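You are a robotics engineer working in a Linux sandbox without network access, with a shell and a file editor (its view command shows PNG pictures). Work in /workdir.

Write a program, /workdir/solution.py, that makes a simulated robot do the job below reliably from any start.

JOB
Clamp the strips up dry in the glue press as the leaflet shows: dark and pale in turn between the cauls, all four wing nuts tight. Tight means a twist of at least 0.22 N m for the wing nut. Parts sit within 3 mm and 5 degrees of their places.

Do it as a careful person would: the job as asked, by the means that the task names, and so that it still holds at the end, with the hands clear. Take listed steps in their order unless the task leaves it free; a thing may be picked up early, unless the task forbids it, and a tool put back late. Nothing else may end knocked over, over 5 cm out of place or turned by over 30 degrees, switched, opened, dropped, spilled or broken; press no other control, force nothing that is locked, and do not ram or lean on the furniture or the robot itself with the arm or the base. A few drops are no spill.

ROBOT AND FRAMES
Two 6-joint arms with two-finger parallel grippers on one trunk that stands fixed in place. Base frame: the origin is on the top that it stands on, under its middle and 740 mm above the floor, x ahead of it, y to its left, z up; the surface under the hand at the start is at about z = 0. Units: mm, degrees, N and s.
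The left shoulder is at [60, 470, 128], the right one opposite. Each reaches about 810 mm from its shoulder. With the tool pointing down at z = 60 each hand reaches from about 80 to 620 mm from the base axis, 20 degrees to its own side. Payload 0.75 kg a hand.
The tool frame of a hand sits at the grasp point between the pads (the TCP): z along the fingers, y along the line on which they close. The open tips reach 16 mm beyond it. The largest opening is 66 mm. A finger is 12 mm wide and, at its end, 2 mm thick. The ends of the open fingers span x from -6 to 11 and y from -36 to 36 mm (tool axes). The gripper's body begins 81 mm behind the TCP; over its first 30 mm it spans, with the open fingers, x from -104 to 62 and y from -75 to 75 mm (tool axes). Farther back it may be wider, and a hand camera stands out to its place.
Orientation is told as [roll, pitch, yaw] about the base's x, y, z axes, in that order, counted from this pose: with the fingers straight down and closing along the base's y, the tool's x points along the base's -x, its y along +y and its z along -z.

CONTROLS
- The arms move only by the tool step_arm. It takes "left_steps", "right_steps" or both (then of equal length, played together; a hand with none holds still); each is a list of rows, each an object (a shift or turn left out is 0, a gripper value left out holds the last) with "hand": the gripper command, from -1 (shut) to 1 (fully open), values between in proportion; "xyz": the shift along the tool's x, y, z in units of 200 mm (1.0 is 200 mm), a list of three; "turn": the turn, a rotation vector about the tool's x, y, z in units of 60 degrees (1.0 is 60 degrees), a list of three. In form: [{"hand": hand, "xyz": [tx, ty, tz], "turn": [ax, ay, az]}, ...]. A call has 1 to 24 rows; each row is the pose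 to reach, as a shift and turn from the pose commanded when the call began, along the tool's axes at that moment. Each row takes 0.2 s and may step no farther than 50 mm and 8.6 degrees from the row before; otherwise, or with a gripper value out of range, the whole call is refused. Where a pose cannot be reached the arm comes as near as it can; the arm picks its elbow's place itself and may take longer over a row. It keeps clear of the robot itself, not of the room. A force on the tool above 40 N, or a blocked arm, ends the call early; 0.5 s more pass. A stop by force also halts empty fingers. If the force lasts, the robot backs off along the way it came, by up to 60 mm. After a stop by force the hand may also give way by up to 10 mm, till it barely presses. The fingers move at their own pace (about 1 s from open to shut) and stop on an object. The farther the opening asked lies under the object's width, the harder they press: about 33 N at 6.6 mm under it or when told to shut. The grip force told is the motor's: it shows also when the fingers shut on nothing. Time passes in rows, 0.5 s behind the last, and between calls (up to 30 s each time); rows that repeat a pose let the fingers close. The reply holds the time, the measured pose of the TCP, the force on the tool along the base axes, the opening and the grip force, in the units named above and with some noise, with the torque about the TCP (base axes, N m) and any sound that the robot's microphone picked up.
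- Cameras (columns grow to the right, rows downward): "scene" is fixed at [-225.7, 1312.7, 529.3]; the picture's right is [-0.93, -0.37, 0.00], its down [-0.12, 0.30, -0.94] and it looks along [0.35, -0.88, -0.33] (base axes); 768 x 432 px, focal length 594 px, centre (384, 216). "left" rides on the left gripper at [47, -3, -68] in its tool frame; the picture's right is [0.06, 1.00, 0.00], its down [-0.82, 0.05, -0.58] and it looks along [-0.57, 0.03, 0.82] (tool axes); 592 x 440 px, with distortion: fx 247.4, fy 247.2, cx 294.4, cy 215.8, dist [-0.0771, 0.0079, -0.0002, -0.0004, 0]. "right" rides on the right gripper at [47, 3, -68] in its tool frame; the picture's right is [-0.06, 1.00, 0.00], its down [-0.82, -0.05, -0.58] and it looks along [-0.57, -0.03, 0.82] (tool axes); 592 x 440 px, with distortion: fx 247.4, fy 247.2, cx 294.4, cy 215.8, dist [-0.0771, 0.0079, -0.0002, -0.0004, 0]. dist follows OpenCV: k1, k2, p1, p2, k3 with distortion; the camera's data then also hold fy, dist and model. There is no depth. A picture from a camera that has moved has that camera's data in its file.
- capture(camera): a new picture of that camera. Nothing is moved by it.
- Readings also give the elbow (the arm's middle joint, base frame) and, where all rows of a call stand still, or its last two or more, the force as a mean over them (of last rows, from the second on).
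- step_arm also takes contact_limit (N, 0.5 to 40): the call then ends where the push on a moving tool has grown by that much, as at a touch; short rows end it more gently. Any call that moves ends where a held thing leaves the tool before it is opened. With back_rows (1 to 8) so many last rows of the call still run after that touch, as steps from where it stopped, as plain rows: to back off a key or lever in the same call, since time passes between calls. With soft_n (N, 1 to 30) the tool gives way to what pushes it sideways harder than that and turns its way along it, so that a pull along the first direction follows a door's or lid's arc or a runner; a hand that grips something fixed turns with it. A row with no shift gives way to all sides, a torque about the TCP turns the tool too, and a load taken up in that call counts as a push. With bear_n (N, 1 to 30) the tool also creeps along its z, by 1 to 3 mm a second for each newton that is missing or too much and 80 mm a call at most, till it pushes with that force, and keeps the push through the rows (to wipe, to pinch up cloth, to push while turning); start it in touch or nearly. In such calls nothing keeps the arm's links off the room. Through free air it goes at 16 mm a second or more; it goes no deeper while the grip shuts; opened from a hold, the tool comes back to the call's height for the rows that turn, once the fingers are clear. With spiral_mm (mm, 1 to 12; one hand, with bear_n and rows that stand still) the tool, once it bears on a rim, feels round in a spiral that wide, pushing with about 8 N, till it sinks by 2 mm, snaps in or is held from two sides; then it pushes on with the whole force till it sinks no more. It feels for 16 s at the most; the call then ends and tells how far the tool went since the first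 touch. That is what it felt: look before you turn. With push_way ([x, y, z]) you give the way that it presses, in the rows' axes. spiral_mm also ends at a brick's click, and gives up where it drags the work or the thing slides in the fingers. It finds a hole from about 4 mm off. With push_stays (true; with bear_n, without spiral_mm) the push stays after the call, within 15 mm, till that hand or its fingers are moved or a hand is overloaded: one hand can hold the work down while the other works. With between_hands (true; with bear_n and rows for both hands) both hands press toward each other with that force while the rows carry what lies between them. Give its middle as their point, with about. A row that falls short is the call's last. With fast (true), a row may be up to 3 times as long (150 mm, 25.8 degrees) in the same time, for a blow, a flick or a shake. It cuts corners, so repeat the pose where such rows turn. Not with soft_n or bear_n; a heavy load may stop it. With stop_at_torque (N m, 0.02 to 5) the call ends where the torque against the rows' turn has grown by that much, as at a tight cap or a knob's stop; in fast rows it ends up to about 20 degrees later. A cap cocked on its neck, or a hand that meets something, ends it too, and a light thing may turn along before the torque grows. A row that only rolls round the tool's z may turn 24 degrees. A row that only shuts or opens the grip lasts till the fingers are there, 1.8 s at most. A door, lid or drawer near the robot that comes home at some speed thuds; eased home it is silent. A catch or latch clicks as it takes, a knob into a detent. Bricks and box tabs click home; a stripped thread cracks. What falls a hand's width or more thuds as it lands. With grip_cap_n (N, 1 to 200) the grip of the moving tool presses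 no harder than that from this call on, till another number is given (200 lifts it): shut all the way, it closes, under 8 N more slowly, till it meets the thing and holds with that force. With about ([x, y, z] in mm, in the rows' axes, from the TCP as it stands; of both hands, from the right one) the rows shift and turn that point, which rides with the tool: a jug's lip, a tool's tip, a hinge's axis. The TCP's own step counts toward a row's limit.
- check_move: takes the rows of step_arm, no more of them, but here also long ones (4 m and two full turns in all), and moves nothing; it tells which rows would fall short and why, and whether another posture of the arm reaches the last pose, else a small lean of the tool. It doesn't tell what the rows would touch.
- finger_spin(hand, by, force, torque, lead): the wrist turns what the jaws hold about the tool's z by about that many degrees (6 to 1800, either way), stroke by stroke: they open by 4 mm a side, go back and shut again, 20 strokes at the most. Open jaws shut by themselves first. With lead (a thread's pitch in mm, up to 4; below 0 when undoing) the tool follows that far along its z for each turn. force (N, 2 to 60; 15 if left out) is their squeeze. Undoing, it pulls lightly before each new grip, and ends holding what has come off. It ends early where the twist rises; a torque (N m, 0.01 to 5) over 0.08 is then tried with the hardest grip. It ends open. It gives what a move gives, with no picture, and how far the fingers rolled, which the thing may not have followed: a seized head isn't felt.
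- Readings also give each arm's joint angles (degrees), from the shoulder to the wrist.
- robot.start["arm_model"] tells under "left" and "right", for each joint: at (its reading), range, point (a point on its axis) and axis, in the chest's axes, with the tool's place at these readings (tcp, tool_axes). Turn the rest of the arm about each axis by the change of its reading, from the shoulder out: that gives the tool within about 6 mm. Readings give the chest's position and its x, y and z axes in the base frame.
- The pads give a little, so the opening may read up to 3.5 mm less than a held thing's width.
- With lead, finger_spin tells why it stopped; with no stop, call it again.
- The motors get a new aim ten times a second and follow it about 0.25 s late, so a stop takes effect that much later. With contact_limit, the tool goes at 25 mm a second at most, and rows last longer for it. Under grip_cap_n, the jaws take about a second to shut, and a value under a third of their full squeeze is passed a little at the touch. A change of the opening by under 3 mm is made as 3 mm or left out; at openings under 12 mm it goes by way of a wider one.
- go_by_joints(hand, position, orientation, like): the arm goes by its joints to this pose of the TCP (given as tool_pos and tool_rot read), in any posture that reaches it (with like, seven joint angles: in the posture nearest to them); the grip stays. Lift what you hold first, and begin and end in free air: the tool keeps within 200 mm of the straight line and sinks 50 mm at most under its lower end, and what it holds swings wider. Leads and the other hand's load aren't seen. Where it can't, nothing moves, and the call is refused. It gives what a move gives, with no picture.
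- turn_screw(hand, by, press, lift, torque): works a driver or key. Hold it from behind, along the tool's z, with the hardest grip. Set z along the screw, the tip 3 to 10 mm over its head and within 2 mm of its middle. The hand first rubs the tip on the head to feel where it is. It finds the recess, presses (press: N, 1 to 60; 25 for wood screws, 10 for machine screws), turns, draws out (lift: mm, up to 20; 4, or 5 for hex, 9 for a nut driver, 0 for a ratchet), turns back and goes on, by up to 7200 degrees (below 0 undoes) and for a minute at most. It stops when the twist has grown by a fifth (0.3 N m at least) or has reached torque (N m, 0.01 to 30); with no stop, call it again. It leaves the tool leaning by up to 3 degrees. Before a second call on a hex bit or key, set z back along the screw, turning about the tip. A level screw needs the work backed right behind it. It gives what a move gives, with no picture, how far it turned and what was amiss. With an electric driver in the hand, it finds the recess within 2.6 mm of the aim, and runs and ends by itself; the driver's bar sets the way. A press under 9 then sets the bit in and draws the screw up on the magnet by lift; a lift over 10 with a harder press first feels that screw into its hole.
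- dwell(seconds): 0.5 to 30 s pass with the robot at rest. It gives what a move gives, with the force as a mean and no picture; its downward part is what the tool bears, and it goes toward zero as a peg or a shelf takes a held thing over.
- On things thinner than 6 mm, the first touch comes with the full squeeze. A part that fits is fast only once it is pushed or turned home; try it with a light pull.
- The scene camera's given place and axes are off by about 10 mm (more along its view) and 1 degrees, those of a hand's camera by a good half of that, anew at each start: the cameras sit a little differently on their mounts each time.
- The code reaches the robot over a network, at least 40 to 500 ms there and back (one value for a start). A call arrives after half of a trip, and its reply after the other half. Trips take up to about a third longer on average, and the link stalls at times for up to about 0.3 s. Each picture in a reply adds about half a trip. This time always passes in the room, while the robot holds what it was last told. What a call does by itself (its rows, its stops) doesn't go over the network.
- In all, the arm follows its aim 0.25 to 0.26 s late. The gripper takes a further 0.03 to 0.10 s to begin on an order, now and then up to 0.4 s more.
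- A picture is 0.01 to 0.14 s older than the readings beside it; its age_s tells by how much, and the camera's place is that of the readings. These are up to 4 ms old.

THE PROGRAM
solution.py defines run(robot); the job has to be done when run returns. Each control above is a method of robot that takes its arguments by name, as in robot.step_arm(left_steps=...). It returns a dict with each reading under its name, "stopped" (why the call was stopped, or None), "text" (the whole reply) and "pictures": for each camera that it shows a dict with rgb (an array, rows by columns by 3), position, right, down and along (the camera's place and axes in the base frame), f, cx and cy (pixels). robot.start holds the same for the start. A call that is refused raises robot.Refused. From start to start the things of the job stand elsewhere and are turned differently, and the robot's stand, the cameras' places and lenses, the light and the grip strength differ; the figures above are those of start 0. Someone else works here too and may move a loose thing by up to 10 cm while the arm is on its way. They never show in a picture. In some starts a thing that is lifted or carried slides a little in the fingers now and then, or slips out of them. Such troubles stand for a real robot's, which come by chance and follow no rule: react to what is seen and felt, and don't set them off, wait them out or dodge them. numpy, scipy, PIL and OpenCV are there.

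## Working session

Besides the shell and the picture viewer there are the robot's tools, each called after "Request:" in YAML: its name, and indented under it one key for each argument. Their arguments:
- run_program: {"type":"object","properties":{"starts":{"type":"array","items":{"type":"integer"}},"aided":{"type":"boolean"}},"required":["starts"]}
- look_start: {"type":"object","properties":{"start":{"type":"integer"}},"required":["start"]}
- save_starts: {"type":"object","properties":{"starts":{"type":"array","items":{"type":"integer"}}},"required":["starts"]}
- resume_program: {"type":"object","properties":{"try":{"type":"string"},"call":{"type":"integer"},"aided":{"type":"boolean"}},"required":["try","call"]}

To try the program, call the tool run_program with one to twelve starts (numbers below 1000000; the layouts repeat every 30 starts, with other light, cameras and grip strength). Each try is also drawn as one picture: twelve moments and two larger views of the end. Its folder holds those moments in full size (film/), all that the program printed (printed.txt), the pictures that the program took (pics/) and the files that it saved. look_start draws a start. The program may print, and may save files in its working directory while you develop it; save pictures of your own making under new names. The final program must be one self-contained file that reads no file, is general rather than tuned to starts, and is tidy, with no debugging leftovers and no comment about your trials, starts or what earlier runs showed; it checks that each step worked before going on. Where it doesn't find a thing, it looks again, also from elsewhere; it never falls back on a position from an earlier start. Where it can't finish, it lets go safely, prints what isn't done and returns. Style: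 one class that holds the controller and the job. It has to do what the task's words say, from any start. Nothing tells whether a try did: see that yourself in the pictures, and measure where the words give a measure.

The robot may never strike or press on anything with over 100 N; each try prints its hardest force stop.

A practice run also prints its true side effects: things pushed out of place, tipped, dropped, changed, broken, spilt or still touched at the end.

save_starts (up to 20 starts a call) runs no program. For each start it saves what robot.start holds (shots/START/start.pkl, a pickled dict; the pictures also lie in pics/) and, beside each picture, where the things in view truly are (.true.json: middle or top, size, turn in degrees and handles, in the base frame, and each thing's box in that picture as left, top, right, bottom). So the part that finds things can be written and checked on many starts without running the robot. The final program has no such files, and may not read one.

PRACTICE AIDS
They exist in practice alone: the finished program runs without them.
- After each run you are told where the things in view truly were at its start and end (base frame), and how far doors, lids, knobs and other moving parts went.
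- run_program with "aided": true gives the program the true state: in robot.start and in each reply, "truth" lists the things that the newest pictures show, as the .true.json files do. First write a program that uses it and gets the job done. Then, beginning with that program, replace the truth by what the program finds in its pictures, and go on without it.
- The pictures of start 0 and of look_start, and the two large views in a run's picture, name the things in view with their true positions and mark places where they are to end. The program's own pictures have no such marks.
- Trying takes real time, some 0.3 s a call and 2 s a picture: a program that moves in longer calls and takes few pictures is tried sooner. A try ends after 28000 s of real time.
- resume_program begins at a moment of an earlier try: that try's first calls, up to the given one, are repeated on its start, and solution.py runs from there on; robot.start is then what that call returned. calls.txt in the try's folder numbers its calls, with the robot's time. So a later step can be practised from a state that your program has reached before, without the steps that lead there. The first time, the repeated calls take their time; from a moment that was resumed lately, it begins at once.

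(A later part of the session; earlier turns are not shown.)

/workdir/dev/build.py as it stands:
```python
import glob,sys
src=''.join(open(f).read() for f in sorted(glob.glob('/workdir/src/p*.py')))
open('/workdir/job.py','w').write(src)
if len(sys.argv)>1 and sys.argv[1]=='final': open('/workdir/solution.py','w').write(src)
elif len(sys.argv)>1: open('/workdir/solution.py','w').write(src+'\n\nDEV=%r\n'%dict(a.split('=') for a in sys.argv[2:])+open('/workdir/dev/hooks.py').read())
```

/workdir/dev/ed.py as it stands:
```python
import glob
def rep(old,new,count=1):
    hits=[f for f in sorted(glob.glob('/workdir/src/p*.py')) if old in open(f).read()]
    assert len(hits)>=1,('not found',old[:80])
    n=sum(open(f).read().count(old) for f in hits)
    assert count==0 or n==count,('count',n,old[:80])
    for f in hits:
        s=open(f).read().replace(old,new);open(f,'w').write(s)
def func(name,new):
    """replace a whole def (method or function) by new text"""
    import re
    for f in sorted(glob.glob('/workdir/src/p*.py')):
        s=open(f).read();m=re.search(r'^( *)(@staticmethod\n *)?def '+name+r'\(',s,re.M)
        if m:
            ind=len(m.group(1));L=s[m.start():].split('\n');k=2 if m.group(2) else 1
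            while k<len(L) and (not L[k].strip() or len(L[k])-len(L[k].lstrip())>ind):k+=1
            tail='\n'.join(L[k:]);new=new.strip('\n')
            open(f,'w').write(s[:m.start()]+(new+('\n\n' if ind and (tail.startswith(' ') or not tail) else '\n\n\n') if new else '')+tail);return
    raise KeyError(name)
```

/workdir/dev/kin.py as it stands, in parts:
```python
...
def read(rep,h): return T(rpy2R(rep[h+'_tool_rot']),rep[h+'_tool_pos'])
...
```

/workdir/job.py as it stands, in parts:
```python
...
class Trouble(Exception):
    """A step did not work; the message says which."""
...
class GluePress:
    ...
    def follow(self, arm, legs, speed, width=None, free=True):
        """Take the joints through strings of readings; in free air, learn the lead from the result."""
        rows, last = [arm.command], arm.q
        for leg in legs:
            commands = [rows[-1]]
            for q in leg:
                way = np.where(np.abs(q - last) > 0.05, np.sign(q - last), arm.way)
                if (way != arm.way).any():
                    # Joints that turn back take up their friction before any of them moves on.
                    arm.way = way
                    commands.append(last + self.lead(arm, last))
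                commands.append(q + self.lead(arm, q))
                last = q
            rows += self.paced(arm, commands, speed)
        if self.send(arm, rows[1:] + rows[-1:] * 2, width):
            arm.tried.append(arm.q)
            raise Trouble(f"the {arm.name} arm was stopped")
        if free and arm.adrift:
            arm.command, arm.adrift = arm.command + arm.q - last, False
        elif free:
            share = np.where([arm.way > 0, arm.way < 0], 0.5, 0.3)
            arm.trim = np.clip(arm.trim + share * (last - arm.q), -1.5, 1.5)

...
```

View /workdir/v/m.png

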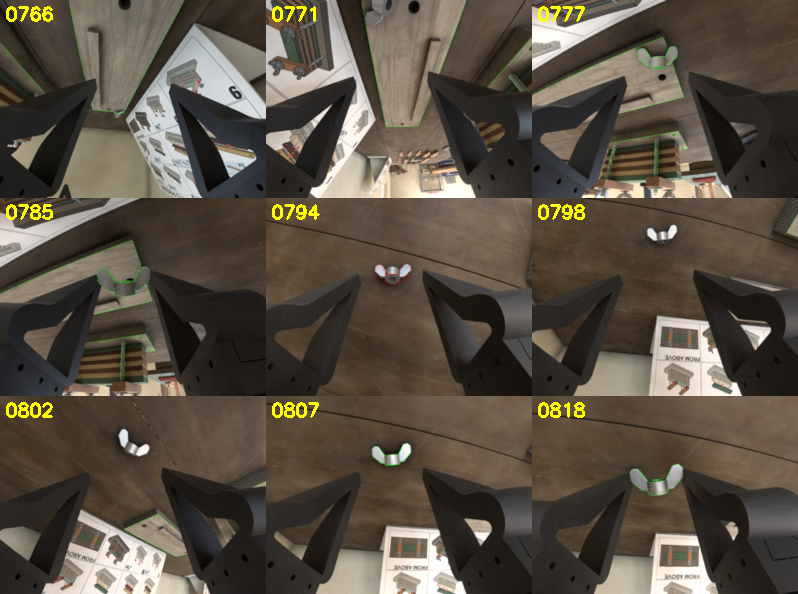

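```bash
cd /workdir; for r in 069_start110 069_start119; do echo $r; grep "seated" runs/$r/log.txt | cut -c1-100 | head -12; done; for f in runs/0{55,56,59,60,62}_start*/log.txt; do grep "seated green caul" $f | awk -F'[][]' '{split($4,a," "); if (a[3]>90) printf "%.1f ", sqrt(a[1]^2+a[2]^2)}'; echo -n "| "; done
```

```text
069_start110
   [100] seated guide pin [ 0.06 87.72 57.3 ] lean 0.7
   [126] seated guide pin [  0.26 -88.05  57.17] lean 0.1
   [152] seated green caul [ 0.74 -0.48 33.67] lean 1.3
   [182] seated dark strip [ 0.99 -0.92 44.68] lean 1.6
   [206] seated pale strip [ 0.3  -0.33 54.77] lean 0.6
   [232] seated dark strip [ 1.25 -0.07 64.75] lean 0.4
   [256] seated pale strip [ 1.95 -0.75 74.79] lean 0.5
   [287] seated dark strip [ 0.99  0.78 84.99] lean 0.9
   [311] seated pale strip [ 1.08  0.33 94.94] lean 0.2
   [337] seated green caul [  1.26   0.8  106.11] lean 0.3
   [360] seated cross batten [  0.    64.21 119.43] lean 0.9
   [389] seated cross batten [ -0.9  -63.73 119.51] lean 0.9
069_start119
   [100] seated guide pin [ 0.03 87.58 57.45] lean 0.7
   [130] seated guide pin [  0.19 -88.08  57.12] lean 0.1
   [164] seated green caul [ 0.35 -0.57 33.63] lean 1.3
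   [195] seated dark strip [ 0.46  0.78 44.39] lean 2.2
   [224] seated pale strip [ 0.25  0.91 55.24] lean 0.7
   [251] seated dark strip [ 1.44  1.55 64.66] lean 0.6
   [275] seated pale strip [-0.26 -0.02 74.72] lean 0.4
   [304] seated dark strip [ 0.76  1.87 84.72] lean 1.2
   [331] seated pale strip [-0.4   0.68 94.99] lean 0.8
   [358] seated green caul [ -0.23   1.3  105.98] lean 0.6
   [389] seated cross batten [  0.57  63.71 119.45] lean 0.8
   [415] seated cross batten [ -0.69 -63.3  119.45] lean 1.0
0.1 | 1.0 | 2.0 | 0.6 | 1.7 | 1.5 | 1.6 | 1.8 | 1.6 | 0.6 | 1.2 | 3.1 1.2 | | 1.5 | 0.8 | 2.1 | 1.0 | 1.7 | 1.2 | 0.8 | 2.3 0.4 | 1.2 | 0.3 | 0.8 | 1.3 | 1.4 | 0.2 | 0.6 | 1.0 | 1.6 | 1.0 | 0.7 | | 1.9 | 0.7 | 1.7 | | 1.7 | 
```

```bash
cd /workdir/dev; cat > e.py <<'EOF'
exec(open('ed.py').read())
rep('''raise Trouble(f"the {arm.name} arm was stopped")''','''raise Trouble(f"the {arm.name} arm fell short ({arm.reply['stopped'] or 'out of reach'})")''')
EOF
python3 e.py; python3 build.py dev views=0; python3 lint.py; df -h /workdir | tail -1
```

```text
unused def run
2062 lines
/dev/vda        252G   21G   61G  26% /
```

Request:
run_program:
  starts: [122,123,124,125,126,127,128,129,130,131,132,133]

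```text
start 122: the program ran to its end; ended at 2167 s after 1119 calls; force stops 0; side effects: none; picture: runs/070_start122/film.png
truly, at the start (base frame, mm): green caul middle [331.0, 76.0, 6.0], turned -3.0 degrees; dark strip middle [341.0, 151.0, 5.0], turned 1.0 degrees; pale strip middle [379.0, -356.0, 5.0], turned 0.0 degrees; dark strip middle [354.0, 227.0, 5.0], turned 0.0 degrees; pale strip middle [370.0, -466.0, 5.0], turned 13.0 degrees; dark strip middle [350.0, 323.0, 5.0], turned 6.0 degrees; pale strip middle [302.0, -604.0, 5.0], turned -12.0 degrees; green caul middle [316.0, -286.0, 6.0], turned 4.0 degrees; cross batten middle [393.0, -41.0, 8.0], turned -90.0 degrees; cross batten middle [400.0, -180.0, 8.0], turned -89.0 degrees; guide pin middle [499.0, -4.0, 54.0], turned -89.0 degrees; guide pin middle [502.0, -284.0, 54.0], turned -89.0 degrees; wide washer middle [472.0, -51.0, 28.0], turned -89.0 degrees; wide washer middle [472.0, -113.0, 28.0], turned -89.0 degrees; wide washer middle [473.0, -175.0, 28.0], turned -89.0 degrees; wide washer middle [474.0, -237.0, 28.0], turned -89.0 degrees
truly, at the end (base frame, mm): green caul middle [293.0, -100.0, 34.0], turned -90.0 degrees; dark strip middle [292.0, -101.0, 45.0], turned -90.0 degrees; pale strip middle [293.0, -100.0, 54.0], turned 90.0 degrees; dark strip middle [292.0, -100.0, 64.0], turned -90.0 degrees; pale strip middle [293.0, -101.0, 74.0], turned 90.0 degrees; dark strip middle [293.0, -100.0, 84.0], turned -90.0 degrees; pale strip middle [292.0, -101.0, 94.0], turned 90.0 degrees; green caul middle [293.0, -100.0, 105.0], turned 90.0 degrees; cross batten middle [293.0, -35.0, 119.0], turned 0.0 degrees; cross batten middle [293.0, -165.0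, 119.0], turned 0.0 degrees; guide pin middle [292.0, -188.0, 57.0], turned -101.0 degrees; wide washer middle [251.0, -36.0, 128.0], turned -157.0 degrees; wide washer middle [334.0, -37.0, 128.0], turned -159.0 degrees; wide washer middle [335.0, -165.0, 128.0], turned 156.0 degrees; wide washer middle [251.0, -165.0, 128.0], turned -159.0 degrees; wing nut middle [335.0, -164.0, 141.0], turned -61.0 degrees
>> twists [0.37, 0.36, 0.38, 0.38] z [129.4, 128.7, 130.0, 129.7]
Done: the strips are clamped up and all four wing nuts are tight.
end: stage 23 call 1119 pics 249 wall 1863 cpu 237

start 123: the program ran to its end; ended at 2462 s after 1089 calls; force stops 0; side effects: none; picture: runs/070_start123/film.png
truly, at the start (base frame, mm): green caul middle [307.0, 190.0, 6.0], turned -2.0 degrees; dark strip middle [331.0, 254.0, 5.0], turned 1.0 degrees; pale strip middle [338.0, -260.0, 5.0], turned 0.0 degrees; dark strip middle [272.0, 341.0, 5.0], turned -173.0 degrees; pale strip middle [384.0, -321.0, 5.0], turned 178.0 degrees; dark strip middle [301.0, 524.0, 5.0], turned 173.0 degrees; pale strip middle [540.0, -426.0, 5.0], turned -21.0 degrees; green caul middle [331.0, -194.0, 6.0], turned -1.0 degrees; cross batten middle [392.0, 71.0, 8.0], turned -73.0 degrees; cross batten middle [379.0, -88.0, 8.0], turned -98.0 degrees; guide pin middle [498.0, 140.0, 54.0], turned -90.0 degrees; guide pin middle [498.0, -140.0, 54.0], turned -90.0 degrees; wide washer middle [470.0, 93.0, 28.0], turned -90.0 degrees; wide washer middle [470.0, 31.0, 28.0], turned -90.0 degrees; wide washer middle [470.0, -31.0, 28.0], turned -90.0 degrees; wide washer middle [470.0, -93.0, 28.0], turned -90.0 degrees
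truly, at the end (base frame, mm): green caul middle [293.0, 0.0, 34.0], turned -90.0 degrees; dark strip middle [294.0, 0.0, 45.0], turned -90.0 degrees; pale strip middle [294.0, 1.0, 54.0], turned 90.0 degrees; dark strip middle [294.0, 1.0, 64.0], turned 90.0 degrees; pale strip middle [294.0, 0.0, 74.0], turned -90.0 degrees; dark strip middle [294.0, 0.0, 84.0], turned 90.0 degrees; pale strip middle [294.0, -1.0, 94.0], turned 90.0 degrees; green caul middle [294.0, -1.0, 105.0], turned 90.0 degrees; cross batten middle [293.0, 63.0, 119.0], turned 0.0 degrees; cross batten middle [293.0, -65.0, 119.0], turned 180.0 degrees; guide pin middle [294.0, 88.0, 57.0], turned -33.0 degrees; wide washer middle [251.0, 63.0, 128.0], turned -21.0 degrees; wide washer middle [334.0, 64.0, 128.0], turned -23.0 degrees; wide washer middle [335.0, -64.0, 128.0], turned -157.0 degrees; wing nut middle [251.0, 64.0, 141.0], turned 31.0 degrees; wing nut middle [335.0, -64.0, 141.0], turned -159.0 degrees
   [300] !! stopped in row 8 (right hand): the held thing left the tool; the commanded pose is now the measured one | []
Trying again, as the right arm fell short (stopped in row 8 (right hand): the held thing left the tool; the commanded pose is now the measured one).
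found pale strip 309 moved [  -1.09  -56.59 -101.74] lean 2 placed False
>> slid 399 cross batten asked [ 17.27 -26.93   0.22] got [11.44 -3.24  0.07] open 40
   [1013] !! stopped in row 23 (right hand): the held thing left the tool; the commanded pose is now the measured one | []
>> twists [0.46, 0.55, 0.37, 0.4] z [130.2, 129.8, 130.7, 129.3]
Done: the strips are clamped up and all four wing nuts are tight.
end: stage 23 call 1089 pics 248 wall 1987 cpu 281

start 124: the program ran to its end; ended at 2156 s after 1121 calls; force stops 0; side effects: none; picture: runs/070_start124/film.png
truly, at the start (base frame, mm): green caul middle [321.0, 190.0, 6.0], turned 0.0 degrees; dark strip middle [288.0, 253.0, 5.0], turned -1.0 degrees; pale strip middle [294.0, -244.0, 5.0], turned 1.0 degrees; dark strip middle [217.0, 328.0, 5.0], turned -7.0 degrees; pale strip middle [174.0, -326.0, 5.0], turned -8.0 degrees; dark strip middle [312.0, 431.0, 5.0], turned -2.0 degrees; pale strip middle [274.0, -484.0, 5.0], turned 89.0 degrees; green caul middle [205.0, -158.0, 6.0], turned -10.0 degrees; cross batten middle [364.0, 82.0, 8.0], turned -87.0 degrees; cross batten middle [358.0, -99.0, 8.0], turned -97.0 degrees; guide pin middle [455.0, 130.0, 54.0], turned -89.0 degrees; guide pin middle [458.0, -149.0, 54.0], turned -89.0 degrees; wide washer middle [427.0, 83.0, 28.0], turned -89.0 degrees; wide washer middle [428.0, 21.0, 28.0], turned -89.0 degrees; wide washer middle [429.0, -41.0, 28.0], turned -89.0 degrees; wide washer middle [429.0, -103.0, 28.0], turned -89.0 degrees
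truly, at the end (base frame, mm): green caul middle [244.0, 0.0, 34.0], turned -90.0 degrees; dark strip middle [243.0, 0.0, 45.0], turned -90.0 degrees; pale strip middle [243.0, 1.0, 54.0], turned 90.0 degrees; dark strip middle [243.0, -1.0, 64.0], turned -90.0 degrees; pale strip middle [245.0, 0.0, 74.0], turned -90.0 degrees; dark strip middle [244.0, 0.0, 84.0], turned -90.0 degrees; pale strip middle [244.0, 0.0, 94.0], turned 90.0 degrees; green caul middle [245.0, -1.0, 105.0], turned -90.0 degrees; cross batten middle [242.0, 64.0, 119.0], turned 0.0 degrees; cross batten middle [243.0, -65.0, 119.0], turned 1.0 degrees; guide pin middle [244.0, 88.0, 57.0], turned -56.0 degrees; wide washer middle [201.0, 63.0, 128.0], turned 47.0 degrees; wide washer middle [285.0, 63.0, 128.0], turned -23.0 degrees; wide washer middle [284.0, -64.0, 128.0], turned -158.0 degrees; wide washer middle [201.0, -64.0, 128.0], turned 153.0 degrees; wing nut middle [201.0, 64.0, 141.0], turned 15.0 degrees
Trying again, as the guide pin is not seen in its place.
found guide pin 162 moved [ 44.9   -5.75 -25.35] lean 89 placed False
   [984] !! stopped in row 10 (left hand): the held thing left the tool; the commanded pose is now the measured one | []
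   [992] !! stopped in row 9 (left hand): the held thing left the tool; the commanded pose is now the measured one | []
   [1047] !! stopped in row 11 (right hand): the held thing left the tool; the commanded pose is now the measured one | []
>> twists [0.42, 0.53, 0.47, 0.38] z [129.1, 130.2, 129.6, 129.1]
Done: the strips are clamped up and all four wing nuts are tight.
end: stage 23 call 1121 pics 260 wall 1929 cpu 287

start 125: the program ran to its end; ended at 2253 s after 1098 calls; force stops 0; side effects: none; picture: runs/070_start125/film.png
truly, at the start (base frame, mm): green caul middle [323.0, 122.0, 6.0], turned -7.0 degrees; dark strip middle [329.0, 207.0, 5.0], turned -2.0 degrees; pale strip middle [414.0, -306.0, 5.0], turned -9.0 degrees; dark strip middle [263.0, 290.0, 5.0], turned -5.0 degrees; pale strip middle [419.0, -412.0, 5.0], turned 6.0 degrees; dark strip middle [455.0, 440.0, 5.0], turned -44.0 degrees; pale strip middle [328.0, -525.0, 5.0], turned -8.0 degrees; green caul middle [315.0, -225.0, 6.0], turned 2.0 degrees; cross batten middle [510.0, 208.0, 8.0], turned -122.0 degrees; cross batten middle [397.0, -60.0, 8.0], turned -107.0 degrees; guide pin middle [498.0, 90.0, 54.0], turned -90.0 degrees; guide pin middle [498.0, -190.0, 54.0], turned -90.0 degrees; wide washer middle [470.0, 43.0, 28.0], turned -90.0 degrees; wide washer middle [470.0, -19.0, 28.0], turned -90.0 degrees; wide washer middle [470.0, -81.0, 28.0], turned -90.0 degrees; wide washer middle [470.0, -143.0, 28.0], turned -90.0 degrees
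truly, at the end (base frame, mm): green caul middle [293.0, -50.0, 34.0], turned -90.0 degrees; dark strip middle [292.0, -50.0, 45.0], turned -90.0 degrees; pale strip middle [292.0, -50.0, 54.0], turned 90.0 degrees; dark strip middle [292.0, -50.0, 64.0], turned -90.0 degrees; pale strip middle [292.0, -49.0, 74.0], turned 90.0 degrees; dark strip middle [293.0, -50.0, 84.0], turned -90.0 degrees; pale strip middle [292.0, -49.0, 94.0], turned 90.0 degrees; green caul middle [293.0, -49.0, 105.0], turned 90.0 degrees; cross batten middle [293.0, 14.0, 119.0], turned -179.0 degrees; cross batten middle [293.0, -115.0, 119.0], turned 180.0 degrees; guide pin middle [293.0, 38.0, 57.0], turned -123.0 degrees; wide washer middle [251.0, 13.0, 128.0], turned -20.0 degrees; wide washer middle [334.0, 14.0, 128.0], turned -156.0 degrees; wide washer middle [335.0, -114.0, 128.0], turned -156.0 degrees; wide washer middle [251.0, -114.0, 128.0], turned -157.0 degrees; wing nut middle [251.0, 14.0, 141.0], turned -2.0 degrees
>> slid 399 cross batten asked [  8.35 -17.88   0.17] got [ 7.45 -1.84  0.16] open 40
>> twists [0.39, 0.43, 0.46, 0.5] z [130.1, 130.3, 130.1, 128.9]
Done: the strips are clamped up and all four wing nuts are tight.
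end: stage 23 call 1098 pics 243 wall 1855 cpu 232

start 126: the program ran to its end; ended at 2173 s after 1072 calls; force stops 0; side effects: none; picture: runs/070_start126/film.png
truly, at the start (base frame, mm): green caul middle [281.0, 189.0, 6.0], turned -1.0 degrees; dark strip middle [268.0, 263.0, 5.0], turned 6.0 degrees; pale strip middle [318.0, -271.0, 5.0], turned -2.0 degrees; dark strip middle [338.0, 334.0, 5.0], turned 0.0 degrees; pale strip middle [338.0, -334.0, 5.0], turned 0.0 degrees; dark strip middle [383.0, 498.0, 5.0], turned -28.0 degrees; pale strip middle [314.0, -464.0, 5.0], turned 135.0 degrees; green caul middle [298.0, -194.0, 6.0], turned -3.0 degrees; cross batten middle [407.0, 75.0, 8.0], turned -83.0 degrees; cross batten middle [389.0, -65.0, 8.0], turned -72.0 degrees; guide pin middle [500.0, 128.0, 54.0], turned -89.0 degrees; guide pin middle [506.0, -152.0, 54.0], turned -89.0 degrees; wide washer middle [473.0, 81.0, 28.0], turned -89.0 degrees; wide washer middle [475.0, 19.0, 28.0], turned -89.0 degrees; wide washer middle [476.0, -43.0, 28.0], turned -89.0 degrees; wide washer middle [477.0, -105.0, 28.0], turned -89.0 degrees
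truly, at the end (base frame, mm): green caul middle [293.0, 0.0, 34.0], turned -90.0 degrees; dark strip middle [294.0, 0.0, 45.0], turned -90.0 degrees; pale strip middle [294.0, 0.0, 54.0], turned 90.0 degrees; dark strip middle [294.0, 1.0, 64.0], turned -90.0 degrees; pale strip middle [293.0, 1.0, 74.0], turned 90.0 degrees; dark strip middle [294.0, -1.0, 84.0], turned -90.0 degrees; pale strip middle [293.0, 0.0, 94.0], turned -90.0 degrees; green caul middle [294.0, -1.0, 105.0], turned 90.0 degrees; cross batten middle [294.0, 65.0, 119.0], turned 180.0 degrees; cross batten middle [294.0, -63.0, 119.0], turned 0.0 degrees; guide pin middle [293.0, 88.0, 57.0], turned -56.0 degrees; wide washer middle [252.0, 64.0, 128.0], turned -23.0 degrees; wide washer middle [335.0, 63.0, 128.0], turned -29.0 degrees; wide washer middle [334.0, -65.0, 128.0], turned -158.0 degrees; wide washer middle [251.0, -63.0, 128.0], turned -157.0 degrees; wing nut middle [251.0, 64.0, 141.0], turned 15.0 degrees
   [186] !! stopped in row 7 (right hand): the held thing left the tool; the commanded pose is now the measured one | []
Trying again, as the right arm fell short (stopped in row 7 (right hand): the held thing left the tool; the commanded pose is now the measured one).
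found pale strip 195 moved [ -1.12  -0.23 -35.11] lean 2 placed False
   [942] !! stopped in row 9 (left hand): the held thing left the tool; the commanded pose is now the measured one | []
>> twists [0.39, 0.52, 0.48, 0.4] z [129.7, 130.2, 129.2, 129.6]
Done: the strips are clamped up and all four wing nuts are tight.
end: stage 23 call 1072 pics 244 wall 1879 cpu 277

start 127: the program ran to its end; ended at 2277 s after 1077 calls; force stops 0; side effects: none; picture: runs/070_start127/film.png
truly, at the start (base frame, mm): green caul middle [224.0, 125.0, 6.0], turned -1.0 degrees; dark strip middle [338.0, 206.0, 5.0], turned -1.0 degrees; pale strip middle [322.0, -315.0, 5.0], turned 5.0 degrees; dark strip middle [230.0, 273.0, 5.0], turned 0.0 degrees; pale strip middle [272.0, -389.0, 5.0], turned 0.0 degrees; dark strip middle [338.0, 421.0, 5.0], turned 66.0 degrees; pale strip middle [284.0, -476.0, 5.0], turned 1.0 degrees; green caul middle [205.0, -229.0, 6.0], turned 5.0 degrees; cross batten middle [301.0, 25.0, 8.0], turned -97.0 degrees; cross batten middle [298.0, -118.0, 8.0], turned -84.0 degrees; guide pin middle [398.0, 90.0, 54.0], turned -90.0 degrees; guide pin middle [398.0, -190.0, 54.0], turned -90.0 degrees; wide washer middle [370.0, 43.0, 28.0], turned -90.0 degrees; wide washer middle [370.0, -19.0, 28.0], turned -90.0 degrees; wide washer middle [370.0, -81.0, 28.0], turned -90.0 degrees; wide washer middle [370.0, -143.0, 28.0], turned -90.0 degrees
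truly, at the end (base frame, mm): green caul middle [193.0, -50.0, 34.0], turned -90.0 degrees; dark strip middle [194.0, -51.0, 45.0], turned -90.0 degrees; pale strip middle [195.0, -50.0, 54.0], turned 90.0 degrees; dark strip middle [194.0, -50.0, 64.0], turned -90.0 degrees; pale strip middle [195.0, -50.0, 74.0], turned 90.0 degrees; dark strip middle [195.0, -50.0, 84.0], turned -90.0 degrees; pale strip middle [195.0, -51.0, 94.0], turned 90.0 degrees; green caul middle [195.0, -50.0, 105.0], turned 90.0 degrees; cross batten middle [193.0, 15.0, 119.0], turned 0.0 degrees; cross batten middle [193.0, -115.0, 119.0], turned 0.0 degrees; guide pin middle [194.0, 38.0, 57.0], turned -56.0 degrees; wide washer middle [151.0, 14.0, 128.0], turned 41.0 degrees; wide washer middle [234.0, 13.0, 128.0], turned -24.0 degrees; wide washer middle [234.0, -114.0, 128.0], turned -31.0 degrees; wide washer middle [151.0, -114.0, 128.0], turned -165.0 degrees; wing nut middle [151.0, 14.0, 141.0], turned 15.0 degrees
   [903] !! stopped in row 9 (left hand): the held thing left the tool; the commanded pose is now the measured one | []
   [963] !! stopped in row 18 (right hand): the held thing left the tool; the commanded pose is now the measured one | []
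   [969] !! stopped in row 17 (right hand): the held thing left the tool; the commanded pose is now the measured one | []
>> twists [0.48, 0.4, 0.45, 0.36] z [130.0, 130.9, 129.7, 130.2]
Done: the strips are clamped up and all four wing nuts are tight.
end: stage 23 call 1077 pics 243 wall 1912 cpu 251

start 128: the program ran to its end; ended at 2442 s after 1247 calls; force stops 0; side effects: none; picture: runs/070_start128/film.png
truly, at the start (base frame, mm): green caul middle [258.0, 168.0, 6.0], turned -7.0 degrees; dark strip middle [238.0, 252.0, 5.0], turned 0.0 degrees; pale strip middle [252.0, -266.0, 5.0], turned -3.0 degrees; dark strip middle [158.0, 345.0, 5.0], turned 15.0 degrees; pale strip middle [288.0, -334.0, 5.0], turned 0.0 degrees; dark strip middle [367.0, 506.0, 5.0], turned 157.0 degrees; pale strip middle [325.0, -451.0, 5.0], turned 31.0 degrees; green caul middle [210.0, -180.0, 6.0], turned 7.0 degrees; cross batten middle [454.0, 312.0, 8.0], turned -57.0 degrees; cross batten middle [357.0, -2.0, 8.0], turned -98.0 degrees; guide pin middle [448.0, 140.0, 54.0], turned -90.0 degrees; guide pin middle [448.0, -140.0, 54.0], turned -90.0 degrees; wide washer middle [420.0, 93.0, 28.0], turned -90.0 degrees; wide washer middle [420.0, 31.0, 28.0], turned -90.0 degrees; wide washer middle [420.0, -31.0, 28.0], turned -90.0 degrees; wide washer middle [420.0, -93.0, 28.0], turned -90.0 degrees
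truly, at the end (base frame, mm): green caul middle [243.0, 0.0, 105.0], turned -90.0 degrees; dark strip middle [242.0, -1.0, 45.0], turned -90.0 degrees; pale strip middle [242.0, -1.0, 54.0], turned 90.0 degrees; dark strip middle [243.0, 0.0, 84.0], turned -90.0 degrees; pale strip middle [243.0, 0.0, 74.0], turned 90.0 degrees; dark strip middle [243.0, -1.0, 64.0], turned 90.0 degrees; pale strip middle [243.0, -1.0, 94.0], turned 90.0 degrees; green caul middle [243.0, -1.0, 34.0], turned 90.0 degrees; cross batten middle [242.0, 65.0, 119.0], turned 0.0 degrees; cross batten middle [243.0, -65.0, 119.0], turned -180.0 degrees; guide pin middle [243.0, 88.0, 57.0], turned -57.0 degrees; wide washer middle [201.0, 64.0, 128.0], turned -23.0 degrees; wide washer middle [284.0, 63.0, 128.0], turned -23.0 degrees; wide washer middle [284.0, -64.0, 128.0], turned -159.0 degrees; wide washer middle [201.0, -64.0, 128.0], turned 151.0 degrees; wing nut middle [285.0, -64.0, 141.0], turned -8.0 degrees
found dark strip 158 moved [63.37 30.71 -0.48] lean 1 placed False
   [347] !! stopped in row 7 (right hand): the held thing left the tool; the commanded pose is now the measured one | []
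Trying again, as the right arm fell short (stopped in row 7 (right hand): the held thing left the tool; the commanded pose is now the measured one).
found pale strip 356 moved [ -0.2   -2.92 -35.7 ] lean 1 placed False
   [776] !! stopped in row 8 (left hand): the held thing left the tool; the commanded pose is now the measured one | []
Trying again, as the left arm fell short (stopped in row 8 (left hand): the held thing left the tool; the commanded pose is now the measured one).
found wing nut 785 moved [ 14.14  23.03 -51.99] lean 71 placed False
found wing nut 817 moved [-4.41  2.32  9.63] lean 89 placed False
>> twists [0.55, 0.44, 0.39, 0.41] z [129.3, 129.6, 129.9, 130.5]
Done: the strips are clamped up and all four wing nuts are tight.
end: stage 23 call 1247 pics 281 wall 2221 cpu 418

start 129: the program ran to its end; ended at 2090 s after 1068 calls; force stops 0; side effects: none; picture: runs/070_start129/film.png
truly, at the start (base frame, mm): green caul middle [267.0, 155.0, 6.0], turned 5.0 degrees; dark strip middle [289.0, 251.0, 5.0], turned 2.0 degrees; pale strip middle [286.0, -264.0, 5.0], turned -5.0 degrees; dark strip middle [315.0, 334.0, 5.0], turned -3.0 degrees; pale strip middle [301.0, -349.0, 5.0], turned 1.0 degrees; dark strip middle [382.0, 446.0, 5.0], turned -26.0 degrees; pale strip middle [297.0, -474.0, 5.0], turned -34.0 degrees; green caul middle [358.0, -189.0, 6.0], turned -4.0 degrees; cross batten middle [499.0, 295.0, 8.0], turned -178.0 degrees; cross batten middle [469.0, -348.0, 8.0], turned -100.0 degrees; guide pin middle [452.0, 164.0, 54.0], turned -89.0 degrees; guide pin middle [454.0, -116.0, 54.0], turned -89.0 degrees; wide washer middle [424.0, 116.0, 28.0], turned -89.0 degrees; wide washer middle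 [425.0, 54.0, 28.0], turned -89.0 degrees; wide washer middle [425.0, -8.0, 28.0], turned -89.0 degrees; wide washer middle [426.0, -70.0, 28.0], turned -89.0 degrees
truly, at the end (base frame, mm): green caul middle [244.0, 0.0, 105.0], turned -90.0 degrees; dark strip middle [244.0, -1.0, 45.0], turned -90.0 degrees; pale strip middle [244.0, -1.0, 54.0], turned 90.0 degrees; dark strip middle [245.0, -1.0, 64.0], turned -90.0 degrees; pale strip middle [244.0, 0.0, 74.0], turned 90.0 degrees; dark strip middle [244.0, 0.0, 84.0], turned -90.0 degrees; pale strip middle [245.0, 0.0, 94.0], turned 90.0 degrees; green caul middle [244.0, -1.0, 34.0], turned 90.0 degrees; cross batten middle [243.0, 65.0, 119.0], turned 180.0 degrees; cross batten middle [243.0, -65.0, 119.0], turned -180.0 degrees; guide pin middle [244.0, 88.0, 57.0], turned -56.0 degrees; wide washer middle [201.0, 64.0, 128.0], turned -23.0 degrees; wide washer middle [284.0, 64.0, 128.0], turned -22.0 degrees; wide washer middle [285.0, -64.0, 128.0], turned -158.0 degrees; wide washer middle [201.0, -64.0, 128.0], turned 161.0 degrees; wing nut middle [201.0, 64.0, 141.0], turned 15.0 degrees
found green caul 138 moved [-90.22  19.53  -0.25] lean 2 placed False
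>> slid 351 green caul asked [-31.16  46.26  -0.16] got [-31.94  39.2    0.07] open 40
   [1017] !! stopped in row 9 (right hand): the held thing left the tool; the commanded pose is now the measured one | []
>> twists [0.39, 0.38, 0.47, 0.48] z [129.8, 130.4, 130.3, 129.0]
Done: the strips are clamped up and all four wing nuts are tight.
end: stage 23 call 1068 pics 243 wall 1939 cpu 306

start 130: the program ran to its end; ended at 2467 s after 1097 calls; force stops 0; side effects: none; picture: runs/070_start130/film.png
truly, at the start (base frame, mm): green caul middle [332.0, 183.0, 6.0], turned -12.0 degrees; dark strip middle [341.0, 271.0, 5.0], turned 1.0 degrees; pale strip middle [338.0, -260.0, 5.0], turned 0.0 degrees; dark strip middle [296.0, 365.0, 5.0], turned -2.0 degrees; pale strip middle [334.0, -343.0, 5.0], turned 9.0 degrees; dark strip middle [316.0, 480.0, 5.0], turned -20.0 degrees; pale strip middle [505.0, -461.0, 5.0], turned -176.0 degrees; green caul middle [303.0, -180.0, 6.0], turned 9.0 degrees; cross batten middle [546.0, 287.0, 8.0], turned 84.0 degrees; cross batten middle [506.0, -251.0, 8.0], turned -84.0 degrees; guide pin middle [499.0, 140.0, 54.0], turned -88.0 degrees; guide pin middle [509.0, -139.0, 54.0], turned -88.0 degrees; wide washer middle [473.0, 92.0, 28.0], turned -88.0 degrees; wide washer middle [475.0, 30.0, 28.0], turned -88.0 degrees; wide washer middle [477.0, -32.0, 28.0], turned -88.0 degrees; wide washer middle [479.0, -94.0, 28.0], turned -88.0 degrees
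truly, at the end (base frame, mm): green caul middle [293.0, 1.0, 105.0], turned 90.0 degrees; dark strip middle [293.0, 0.0, 45.0], turned -90.0 degrees; pale strip middle [293.0, 0.0, 54.0], turned 90.0 degrees; dark strip middle [292.0, 0.0, 64.0], turned -90.0 degrees; pale strip middle [293.0, 1.0, 74.0], turned 90.0 degrees; dark strip middle [293.0, 0.0, 84.0], turned -90.0 degrees; pale strip middle [292.0, 1.0, 94.0], turned -90.0 degrees; green caul middle [293.0, 1.0, 34.0], turned 90.0 degrees; cross batten middle [292.0, 64.0, 119.0], turned 180.0 degrees; cross batten middle [293.0, -63.0, 119.0], turned -180.0 degrees; guide pin middle [293.0, 89.0, 57.0], turned -50.0 degrees; wide washer middle [251.0, 65.0, 128.0], turned -29.0 degrees; wide washer middle [334.0, 65.0, 128.0], turned -27.0 degrees; wing nut middle [251.0, 64.0, 141.0], turned 29.0 degrees; wing nut middle [335.0, 64.0, 141.0], turned -129.0 degrees; wing nut middle [251.0, -64.0, 141.0], turned -87.0 degrees
>> twists [0.44, 0.37, 0.57, 0.4] z [130.2, 130.2, 129.7, 129.4]
Done: the strips are clamped up and all four wing nuts are tight.
end: stage 23 call 1097 pics 241 wall 1846 cpu 225

start 131: the program ran to its end; ended at 2130 s after 1071 calls; force stops 0; side effects: none; picture: runs/070_start131/film.png
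truly, at the start (base frame, mm): green caul middle [325.0, 89.0, 6.0], turned 1.0 degrees; dark strip middle [361.0, 165.0, 5.0], turned 177.0 degrees; pale strip middle [263.0, -349.0, 5.0], turned 10.0 degrees; dark strip middle [393.0, 255.0, 5.0], turned -10.0 degrees; pale strip middle [288.0, -434.0, 5.0], turned 0.0 degrees; dark strip middle [247.0, 358.0, 5.0], turned -6.0 degrees; pale strip middle [314.0, -579.0, 5.0], turned -23.0 degrees; green caul middle [235.0, -258.0, 6.0], turned -8.0 degrees; cross batten middle [337.0, -60.0, 8.0], turned -90.0 degrees; cross batten middle [483.0, -429.0, 8.0], turned -128.0 degrees; guide pin middle [448.0, 40.0, 54.0], turned -90.0 degrees; guide pin middle [448.0, -240.0, 54.0], turned -90.0 degrees; wide washer middle [420.0, -7.0, 28.0], turned -90.0 degrees; wide washer middle [420.0, -69.0, 28.0], turned -90.0 degrees; wide washer middle [420.0, -131.0, 28.0], turned -90.0 degrees; wide washer middle [420.0, -193.0, 28.0], turned -90.0 degrees
truly, at the end (base frame, mm): green caul middle [243.0, -99.0, 34.0], turned -90.0 degrees; dark strip middle [243.0, -99.0, 45.0], turned 90.0 degrees; pale strip middle [243.0, -99.0, 54.0], turned 90.0 degrees; dark strip middle [243.0, -100.0, 64.0], turned -90.0 degrees; pale strip middle [243.0, -99.0, 74.0], turned 90.0 degrees; dark strip middle [243.0, -99.0, 84.0], turned -90.0 degrees; pale strip middle [242.0, -100.0, 94.0], turned 90.0 degrees; green caul middle [242.0, -99.0, 105.0], turned 90.0 degrees; cross batten middle [243.0, -36.0, 119.0], turned -180.0 degrees; cross batten middle [244.0, -163.0, 119.0], turned 180.0 degrees; wide washer middle [201.0, -35.0, 128.0], turned -159.0 degrees; wide washer middle [286.0, -36.0, 128.0], turned 158.0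 degrees; wide washer middle [285.0, -164.0, 128.0], turned 158.0 degrees; wide washer middle [201.0, -164.0, 128.0], turned -158.0 degrees; wing nut middle [201.0, -36.0, 141.0], turned -31.0 degrees; wing nut middle [285.0, -36.0, 141.0], turned -30.0 degrees
>> slid 333 green caul asked [-13.02 -42.09  -0.12] got [ -7.09 -29.83  -0.  ] open 40
>> slid 365 cross batten asked [ 13.19 -15.18  -0.02] got [ 11.27 -12.1    0.13] open 40
   [953] !! stopped in row 10 (right hand): the held thing left the tool; the commanded pose is now the measured one | []
>> twists [0.4, 0.4, 0.48, 0.42] z [129.2, 129.9, 129.5, 129.9]
Done: the strips are clamped up and all four wing nuts are tight.
end: stage 23 call 1071 pics 245 wall 1866 cpu 260

start 132: the program ran to its end; ended at 2400 s after 1136 calls; force stops 0; side effects: none; picture: runs/070_start132/film.png
truly, at the start (base frame, mm): green caul middle [260.0, 57.0, 6.0], turned 13.0 degrees; dark strip middle [343.0, 169.0, 5.0], turned -3.0 degrees; pale strip middle [308.0, -354.0, 5.0], turned 7.0 degrees; dark strip middle [363.0, 245.0, 5.0], turned 2.0 degrees; pale strip middle [343.0, -481.0, 5.0], turned -4.0 degrees; dark strip middle [280.0, 312.0, 5.0], turned 2.0 degrees; pale strip middle [375.0, -596.0, 5.0], turned -164.0 degrees; green caul middle [210.0, -277.0, 6.0], turned 2.0 degrees; cross batten middle [396.0, -100.0, 8.0], turned -99.0 degrees; cross batten middle [504.0, -323.0, 8.0], turned -111.0 degrees; guide pin middle [503.0, 60.0, 54.0], turned -89.0 degrees; guide pin middle [506.0, -220.0, 54.0], turned -89.0 degrees; wide washer middle [475.0, 13.0, 28.0], turned -89.0 degrees; wide washer middle [476.0, -49.0, 28.0], turned -89.0 degrees; wide washer middle [477.0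, -111.0, 28.0], turned -89.0 degrees; wide washer middle [478.0, -173.0, 28.0], turned -89.0 degrees
truly, at the end (base frame, mm): green caul middle [292.0, -100.0, 105.0], turned -90.0 degrees; dark strip middle [293.0, -100.0, 45.0], turned -90.0 degrees; pale strip middle [294.0, -99.0, 54.0], turned 90.0 degrees; dark strip middle [293.0, -100.0, 64.0], turned -90.0 degrees; pale strip middle [293.0, -99.0, 74.0], turned 90.0 degrees; dark strip middle [293.0, -99.0, 84.0], turned -90.0 degrees; pale strip middle [292.0, -99.0, 94.0], turned -90.0 degrees; green caul middle [293.0, -99.0, 34.0], turned 90.0 degrees; cross batten middle [293.0, -36.0, 119.0], turned 179.0 degrees; cross batten middle [293.0, -165.0, 119.0], turned 179.0 degrees; guide pin middle [293.0, -12.0, 57.0], turned -124.0 degrees; guide pin middle [293.0, -188.0, 57.0], turned -101.0 degrees; wide washer middle [251.0, -37.0, 128.0], turned -22.0 degrees; wide washer middle [334.0, -36.0, 128.0], turned -158.0 degrees; wide washer middle [335.0, -164.0, 128.0], turned 156.0 degrees; wide washer middle [252.0, -165.0, 128.0], turned 157.0 degrees
>> slid 413 cross batten asked [10.06 17.43 -0.02] got [21.64 23.86  0.19] open 40
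>> twists [0.74, 0.39, 0.38, 0.49] z [129.4, 130.5, 130.2, 129.5]
Done: the strips are clamped up and all four wing nuts are tight.
end: stage 23 call 1136 pics 242 wall 1887 cpu 259

start 133: the program ran to its end; ended at 2112 s after 1119 calls; force stops 0; side effects: none; picture: runs/070_start133/film.png
truly, at the start (base frame, mm): green caul middle [169.0, 89.0, 6.0], turned 0.0 degrees; dark strip middle [244.0, 158.0, 5.0], turned 2.0 degrees; pale strip middle [280.0, -357.0, 5.0], turned 4.0 degrees; dark strip middle [182.0, 267.0, 5.0], turned 8.0 degrees; pale strip middle [363.0, -464.0, 5.0], turned 10.0 degrees; dark strip middle [424.0, 313.0, 5.0], turned -174.0 degrees; pale strip middle [263.0, -576.0, 5.0], turned 162.0 degrees; green caul middle [264.0, -287.0, 6.0], turned -2.0 degrees; cross batten middle [331.0, 12.0, 8.0], turned -86.0 degrees; cross batten middle [338.0, -146.0, 8.0], turned -109.0 degrees; guide pin middle [448.0, 40.0, 54.0], turned -90.0 degrees; guide pin middle [448.0, -240.0, 54.0], turned -90.0 degrees; wide washer middle [420.0, -7.0, 28.0], turned -90.0 degrees; wide washer middle [420.0, -69.0, 28.0], turned -90.0 degrees; wide washer middle [420.0, -131.0, 28.0], turned -90.0 degrees; wide washer middle [420.0, -193.0, 28.0], turned -90.0 degrees
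truly, at the end (base frame, mm): green caul middle [244.0, -99.0, 105.0], turned 90.0 degrees; dark strip middle [243.0, -100.0, 45.0], turned -90.0 degrees; pale strip middle [242.0, -99.0, 54.0], turned 90.0 degrees; dark strip middle [242.0, -100.0, 64.0], turned -90.0 degrees; pale strip middle [243.0, -99.0, 74.0], turned 90.0 degrees; dark strip middle [242.0, -99.0, 84.0], turned 90.0 degrees; pale strip middle [243.0, -99.0, 94.0], turned -90.0 degrees; green caul middle [243.0, -99.0, 34.0], turned 90.0 degrees; cross batten middle [242.0, -35.0, 119.0], turned 1.0 degrees; cross batten middle [243.0, -164.0, 119.0], turned -179.0 degrees; wide washer middle [201.0, -35.0, 128.0], turned -158.0 degrees; wide washer middle [285.0, -36.0, 128.0], turned -159.0 degrees; wide washer middle [284.0, -164.0, 128.0], turned 157.0 degrees; wide washer middle [201.0, -163.0, 128.0], turned -157.0 degrees; wing nut middle [201.0, -36.0, 141.0], turned -15.0 degrees; wing nut middle [285.0, -164.0, 141.0], turned -86.0 degrees
>> slid 400 cross batten asked [13.12 15.21 -0.01] got [18.87 20.64  0.03] open 40
   [952] !! stopped in row 5 (right hand): the held thing left the tool; the commanded pose is now the measured one | []
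   [958] !! stopped in row 14 (right hand): the held thing left the tool; the commanded pose is now the measured one | []
   [1017] !! stopped in row 13 (right hand): the held thing left the tool; the commanded pose is now the measured one | []
>> twists [0.41, 0.42, 0.43, 0.41] z [129.5, 129.7, 130.3, 128.7]
Done: the strips are clamped up and all four wing nuts are tight.
end: stage 23 call 1119 pics 246 wall 1841 cpu 241
```

```bash
cd /workdir; grep -v "identify" runs/070_start124/log.txt | awk '/== stage 3/,/found guide/' | cut -c1-190 | head -60
```

```text
== stage 3 persist ['set_pin', (0, -88)] call 100 wall 285 cpu 44
   [100] plan guide pin: right cost 0.4 gap 28.5 fall 0.0 open 26 | at [ 462. -149.   97.] lean 0 q6 5 str 544 -> at [246. -89. 100.] lean 0 q6 46 str 459 (0.9s)
   [104] see guide pin: ok 0.79 n42 twist [ 0.3   0.61 -0.78 -0.15 -0.61  0.09]
   [106] see guide pin: ok 0.79 n55 twist [ 0.36  0.33 -0.45  0.14  0.2   0.08]
   [108] settle 2 -> 0.76 (tol 1.2) [-2.3  0.1  2.8] [ 1.5 -0.  -2.5] [-0.1  0.  -1.9]
   [113] settle 3 -> 1.48 (tol 0.8) [ 0.1 -1.5 -0.2] [2.  1.3 2.6] [ 0.5 -0.6  1.3] [-0.3 -1.3 -1.2]
   [114] grip 8.8 force 21.3
   [116] see guide pin held: ok 0.72*/0.73/0.67 n71 twist [ 1.07 -0.12 -0.76  0.08  0.7  -0.05]
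   [118] see guide pin held: ok 0.74*/0.75/0.76 n70 twist [ 0.37 -0.06 -0.68 -0.13  0.16  0.05]
   [119] settle 0 -> 1.29 (tol 1.5) [1.  0.2 1.9]
   [120] see guide pin held: ok 0.78*/0.77/0.75 n70 twist [ 0.25 -0.04 -0.49 -0.06  0.13  0.04]
   [123] settle 2 -> 0.41 (tol 0.8) [ 0.8  0.7 -0.5] [ 1.2  0.6 -0.4] [-0.   0.3 -0.6]
   [125] see guide pin held: ok 0.76*/0.79/0.45 n67 twist [ 0.18 -0.01 -0.28 -0.13  0.04  0.24]
   [127] see guide pin held: ok 0.39/0.76*/0.40 n72 twist [ 0.56  0.08 -0.56 -1.84  2.65  0.16]
   [129] see guide pin held: ok 0.73/0.83*/0.62 n74 twist [ 0.36  0.07 -0.25 -0.57  2.29  0.04]
   [131] see guide pin held: ok 0.65/0.77*/0.35 n70 twist [ 0.03  0.    1.05 -0.47  2.21  0.05]
   [133] see guide pin held: ok 0.56/0.71*/0.57 n76 twist [-0.84 -0.14  0.73 -1.81  5.21  0.3 ]
   [133] poke False off [ 4.45  1.94 -7.95] lean 4.2
   [136] see guide pin held: ok 0.74*/0.75/0.74 n88 twist [ 0.    0.12 -0.31  0.07  0.99 -3.63]
   [137] settle 0 -> 1.13 (tol 1.5) [0.6 0.4 1.3]
   [138] see guide pin held: ok 0.74*/0.73/0.80 n88 twist [-0.1   0.05  0.05  0.11 -0.   -1.02]
   [141] settle 2 -> 0.61 (tol 0.8) [-1.9 -0.2  0.4] [-2.4  1.5 -0.5] [-0.4  0.1  0.2]
   [143] see guide pin held: ok 0.72*/0.72/0.46 n81 twist [-0.04  0.03  0.05  0.07  0.   -0.56]
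   [145] see guide pin held: ok 0.74*/0.73/0.82 n81 twist [-0.06 -0.02  0.09  0.02 -0.02 -0.08]
   [145] poke True off [-0.04 -0.04 -7.36] lean 0.1
   [150] see guide pin: ok 0.80 n43 twist [ 0.37 -0.29 -0.04  0.27  0.12  0.02]
   [150] see guide pin: NO 0.19 n42 twist [-0.17  0.08  0.   -0.87 -0.48 -0.04]
   [150] see guide pin: NO 0.18 n42 twist [-0.18  0.04  0.   -0.46 -0.4  -0.03]
Trying again, as the guide pin is not seen in its place.
   [150] recover
   [152] find_again guide pin [241.78 -90.02  57.52]
found guide pin 162 moved [ 44.9   -5.75 -25.35] lean 89 placed False
```

```bash
cd /workdir/dev; cat crop.py | head -20; python3 crop.py 070_start124 440 380 760 760 0.8 120 125 129 133 138 143 145 150
```

```text
import sys,cv2,glob,numpy as np
# crop.py run x0 y0 x1 y1 scale calls...  (coordinates in the 1x picture); raw=1 env for raw view
import os
run=sys.argv[1];x0,y0,x1,y1=[int(2*float(a)) for a in sys.argv[2:6]];k=float(sys.argv[6]);F=sorted(glob.glob(f'/workdir/runs/{run}*/ov/*.jpg'));S=[]
for a in sys.argv[7:]:
    lo,hi=(a.split('-')*2)[:2];S+=[f for f in F if int(lo)<=int(f[-8:-4])<=int(hi)]
I=[]
for f in S:
    im=cv2.resize(cv2.imread(f)[y0:y1,x0:x1],None,fx=k/2,fy=k/2,interpolation=cv2.INTER_CUBIC);cv2.putText(im,f[-8:-4],(5,20),0,.6,(0,255,255),2);I.append(im)
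cols=max(1,min(len(I),1700//I[0].shape[1]))
while len(I)%cols:I.append(0*I[0])
cv2.imwrite('/workdir/v/m.png',np.vstack([np.hstack(I[i:i+cols]) for i in range(0,len(I),cols)]))
```

View /workdir/v/m.png

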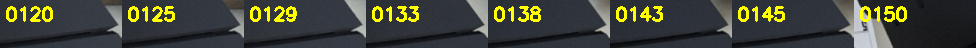

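```bash
cd /workdir/dev; python3 crop.py 070_start124 245 100 345 250 3.6 120 125 129 133 138 143 145 150
```

```text
(no output)
```

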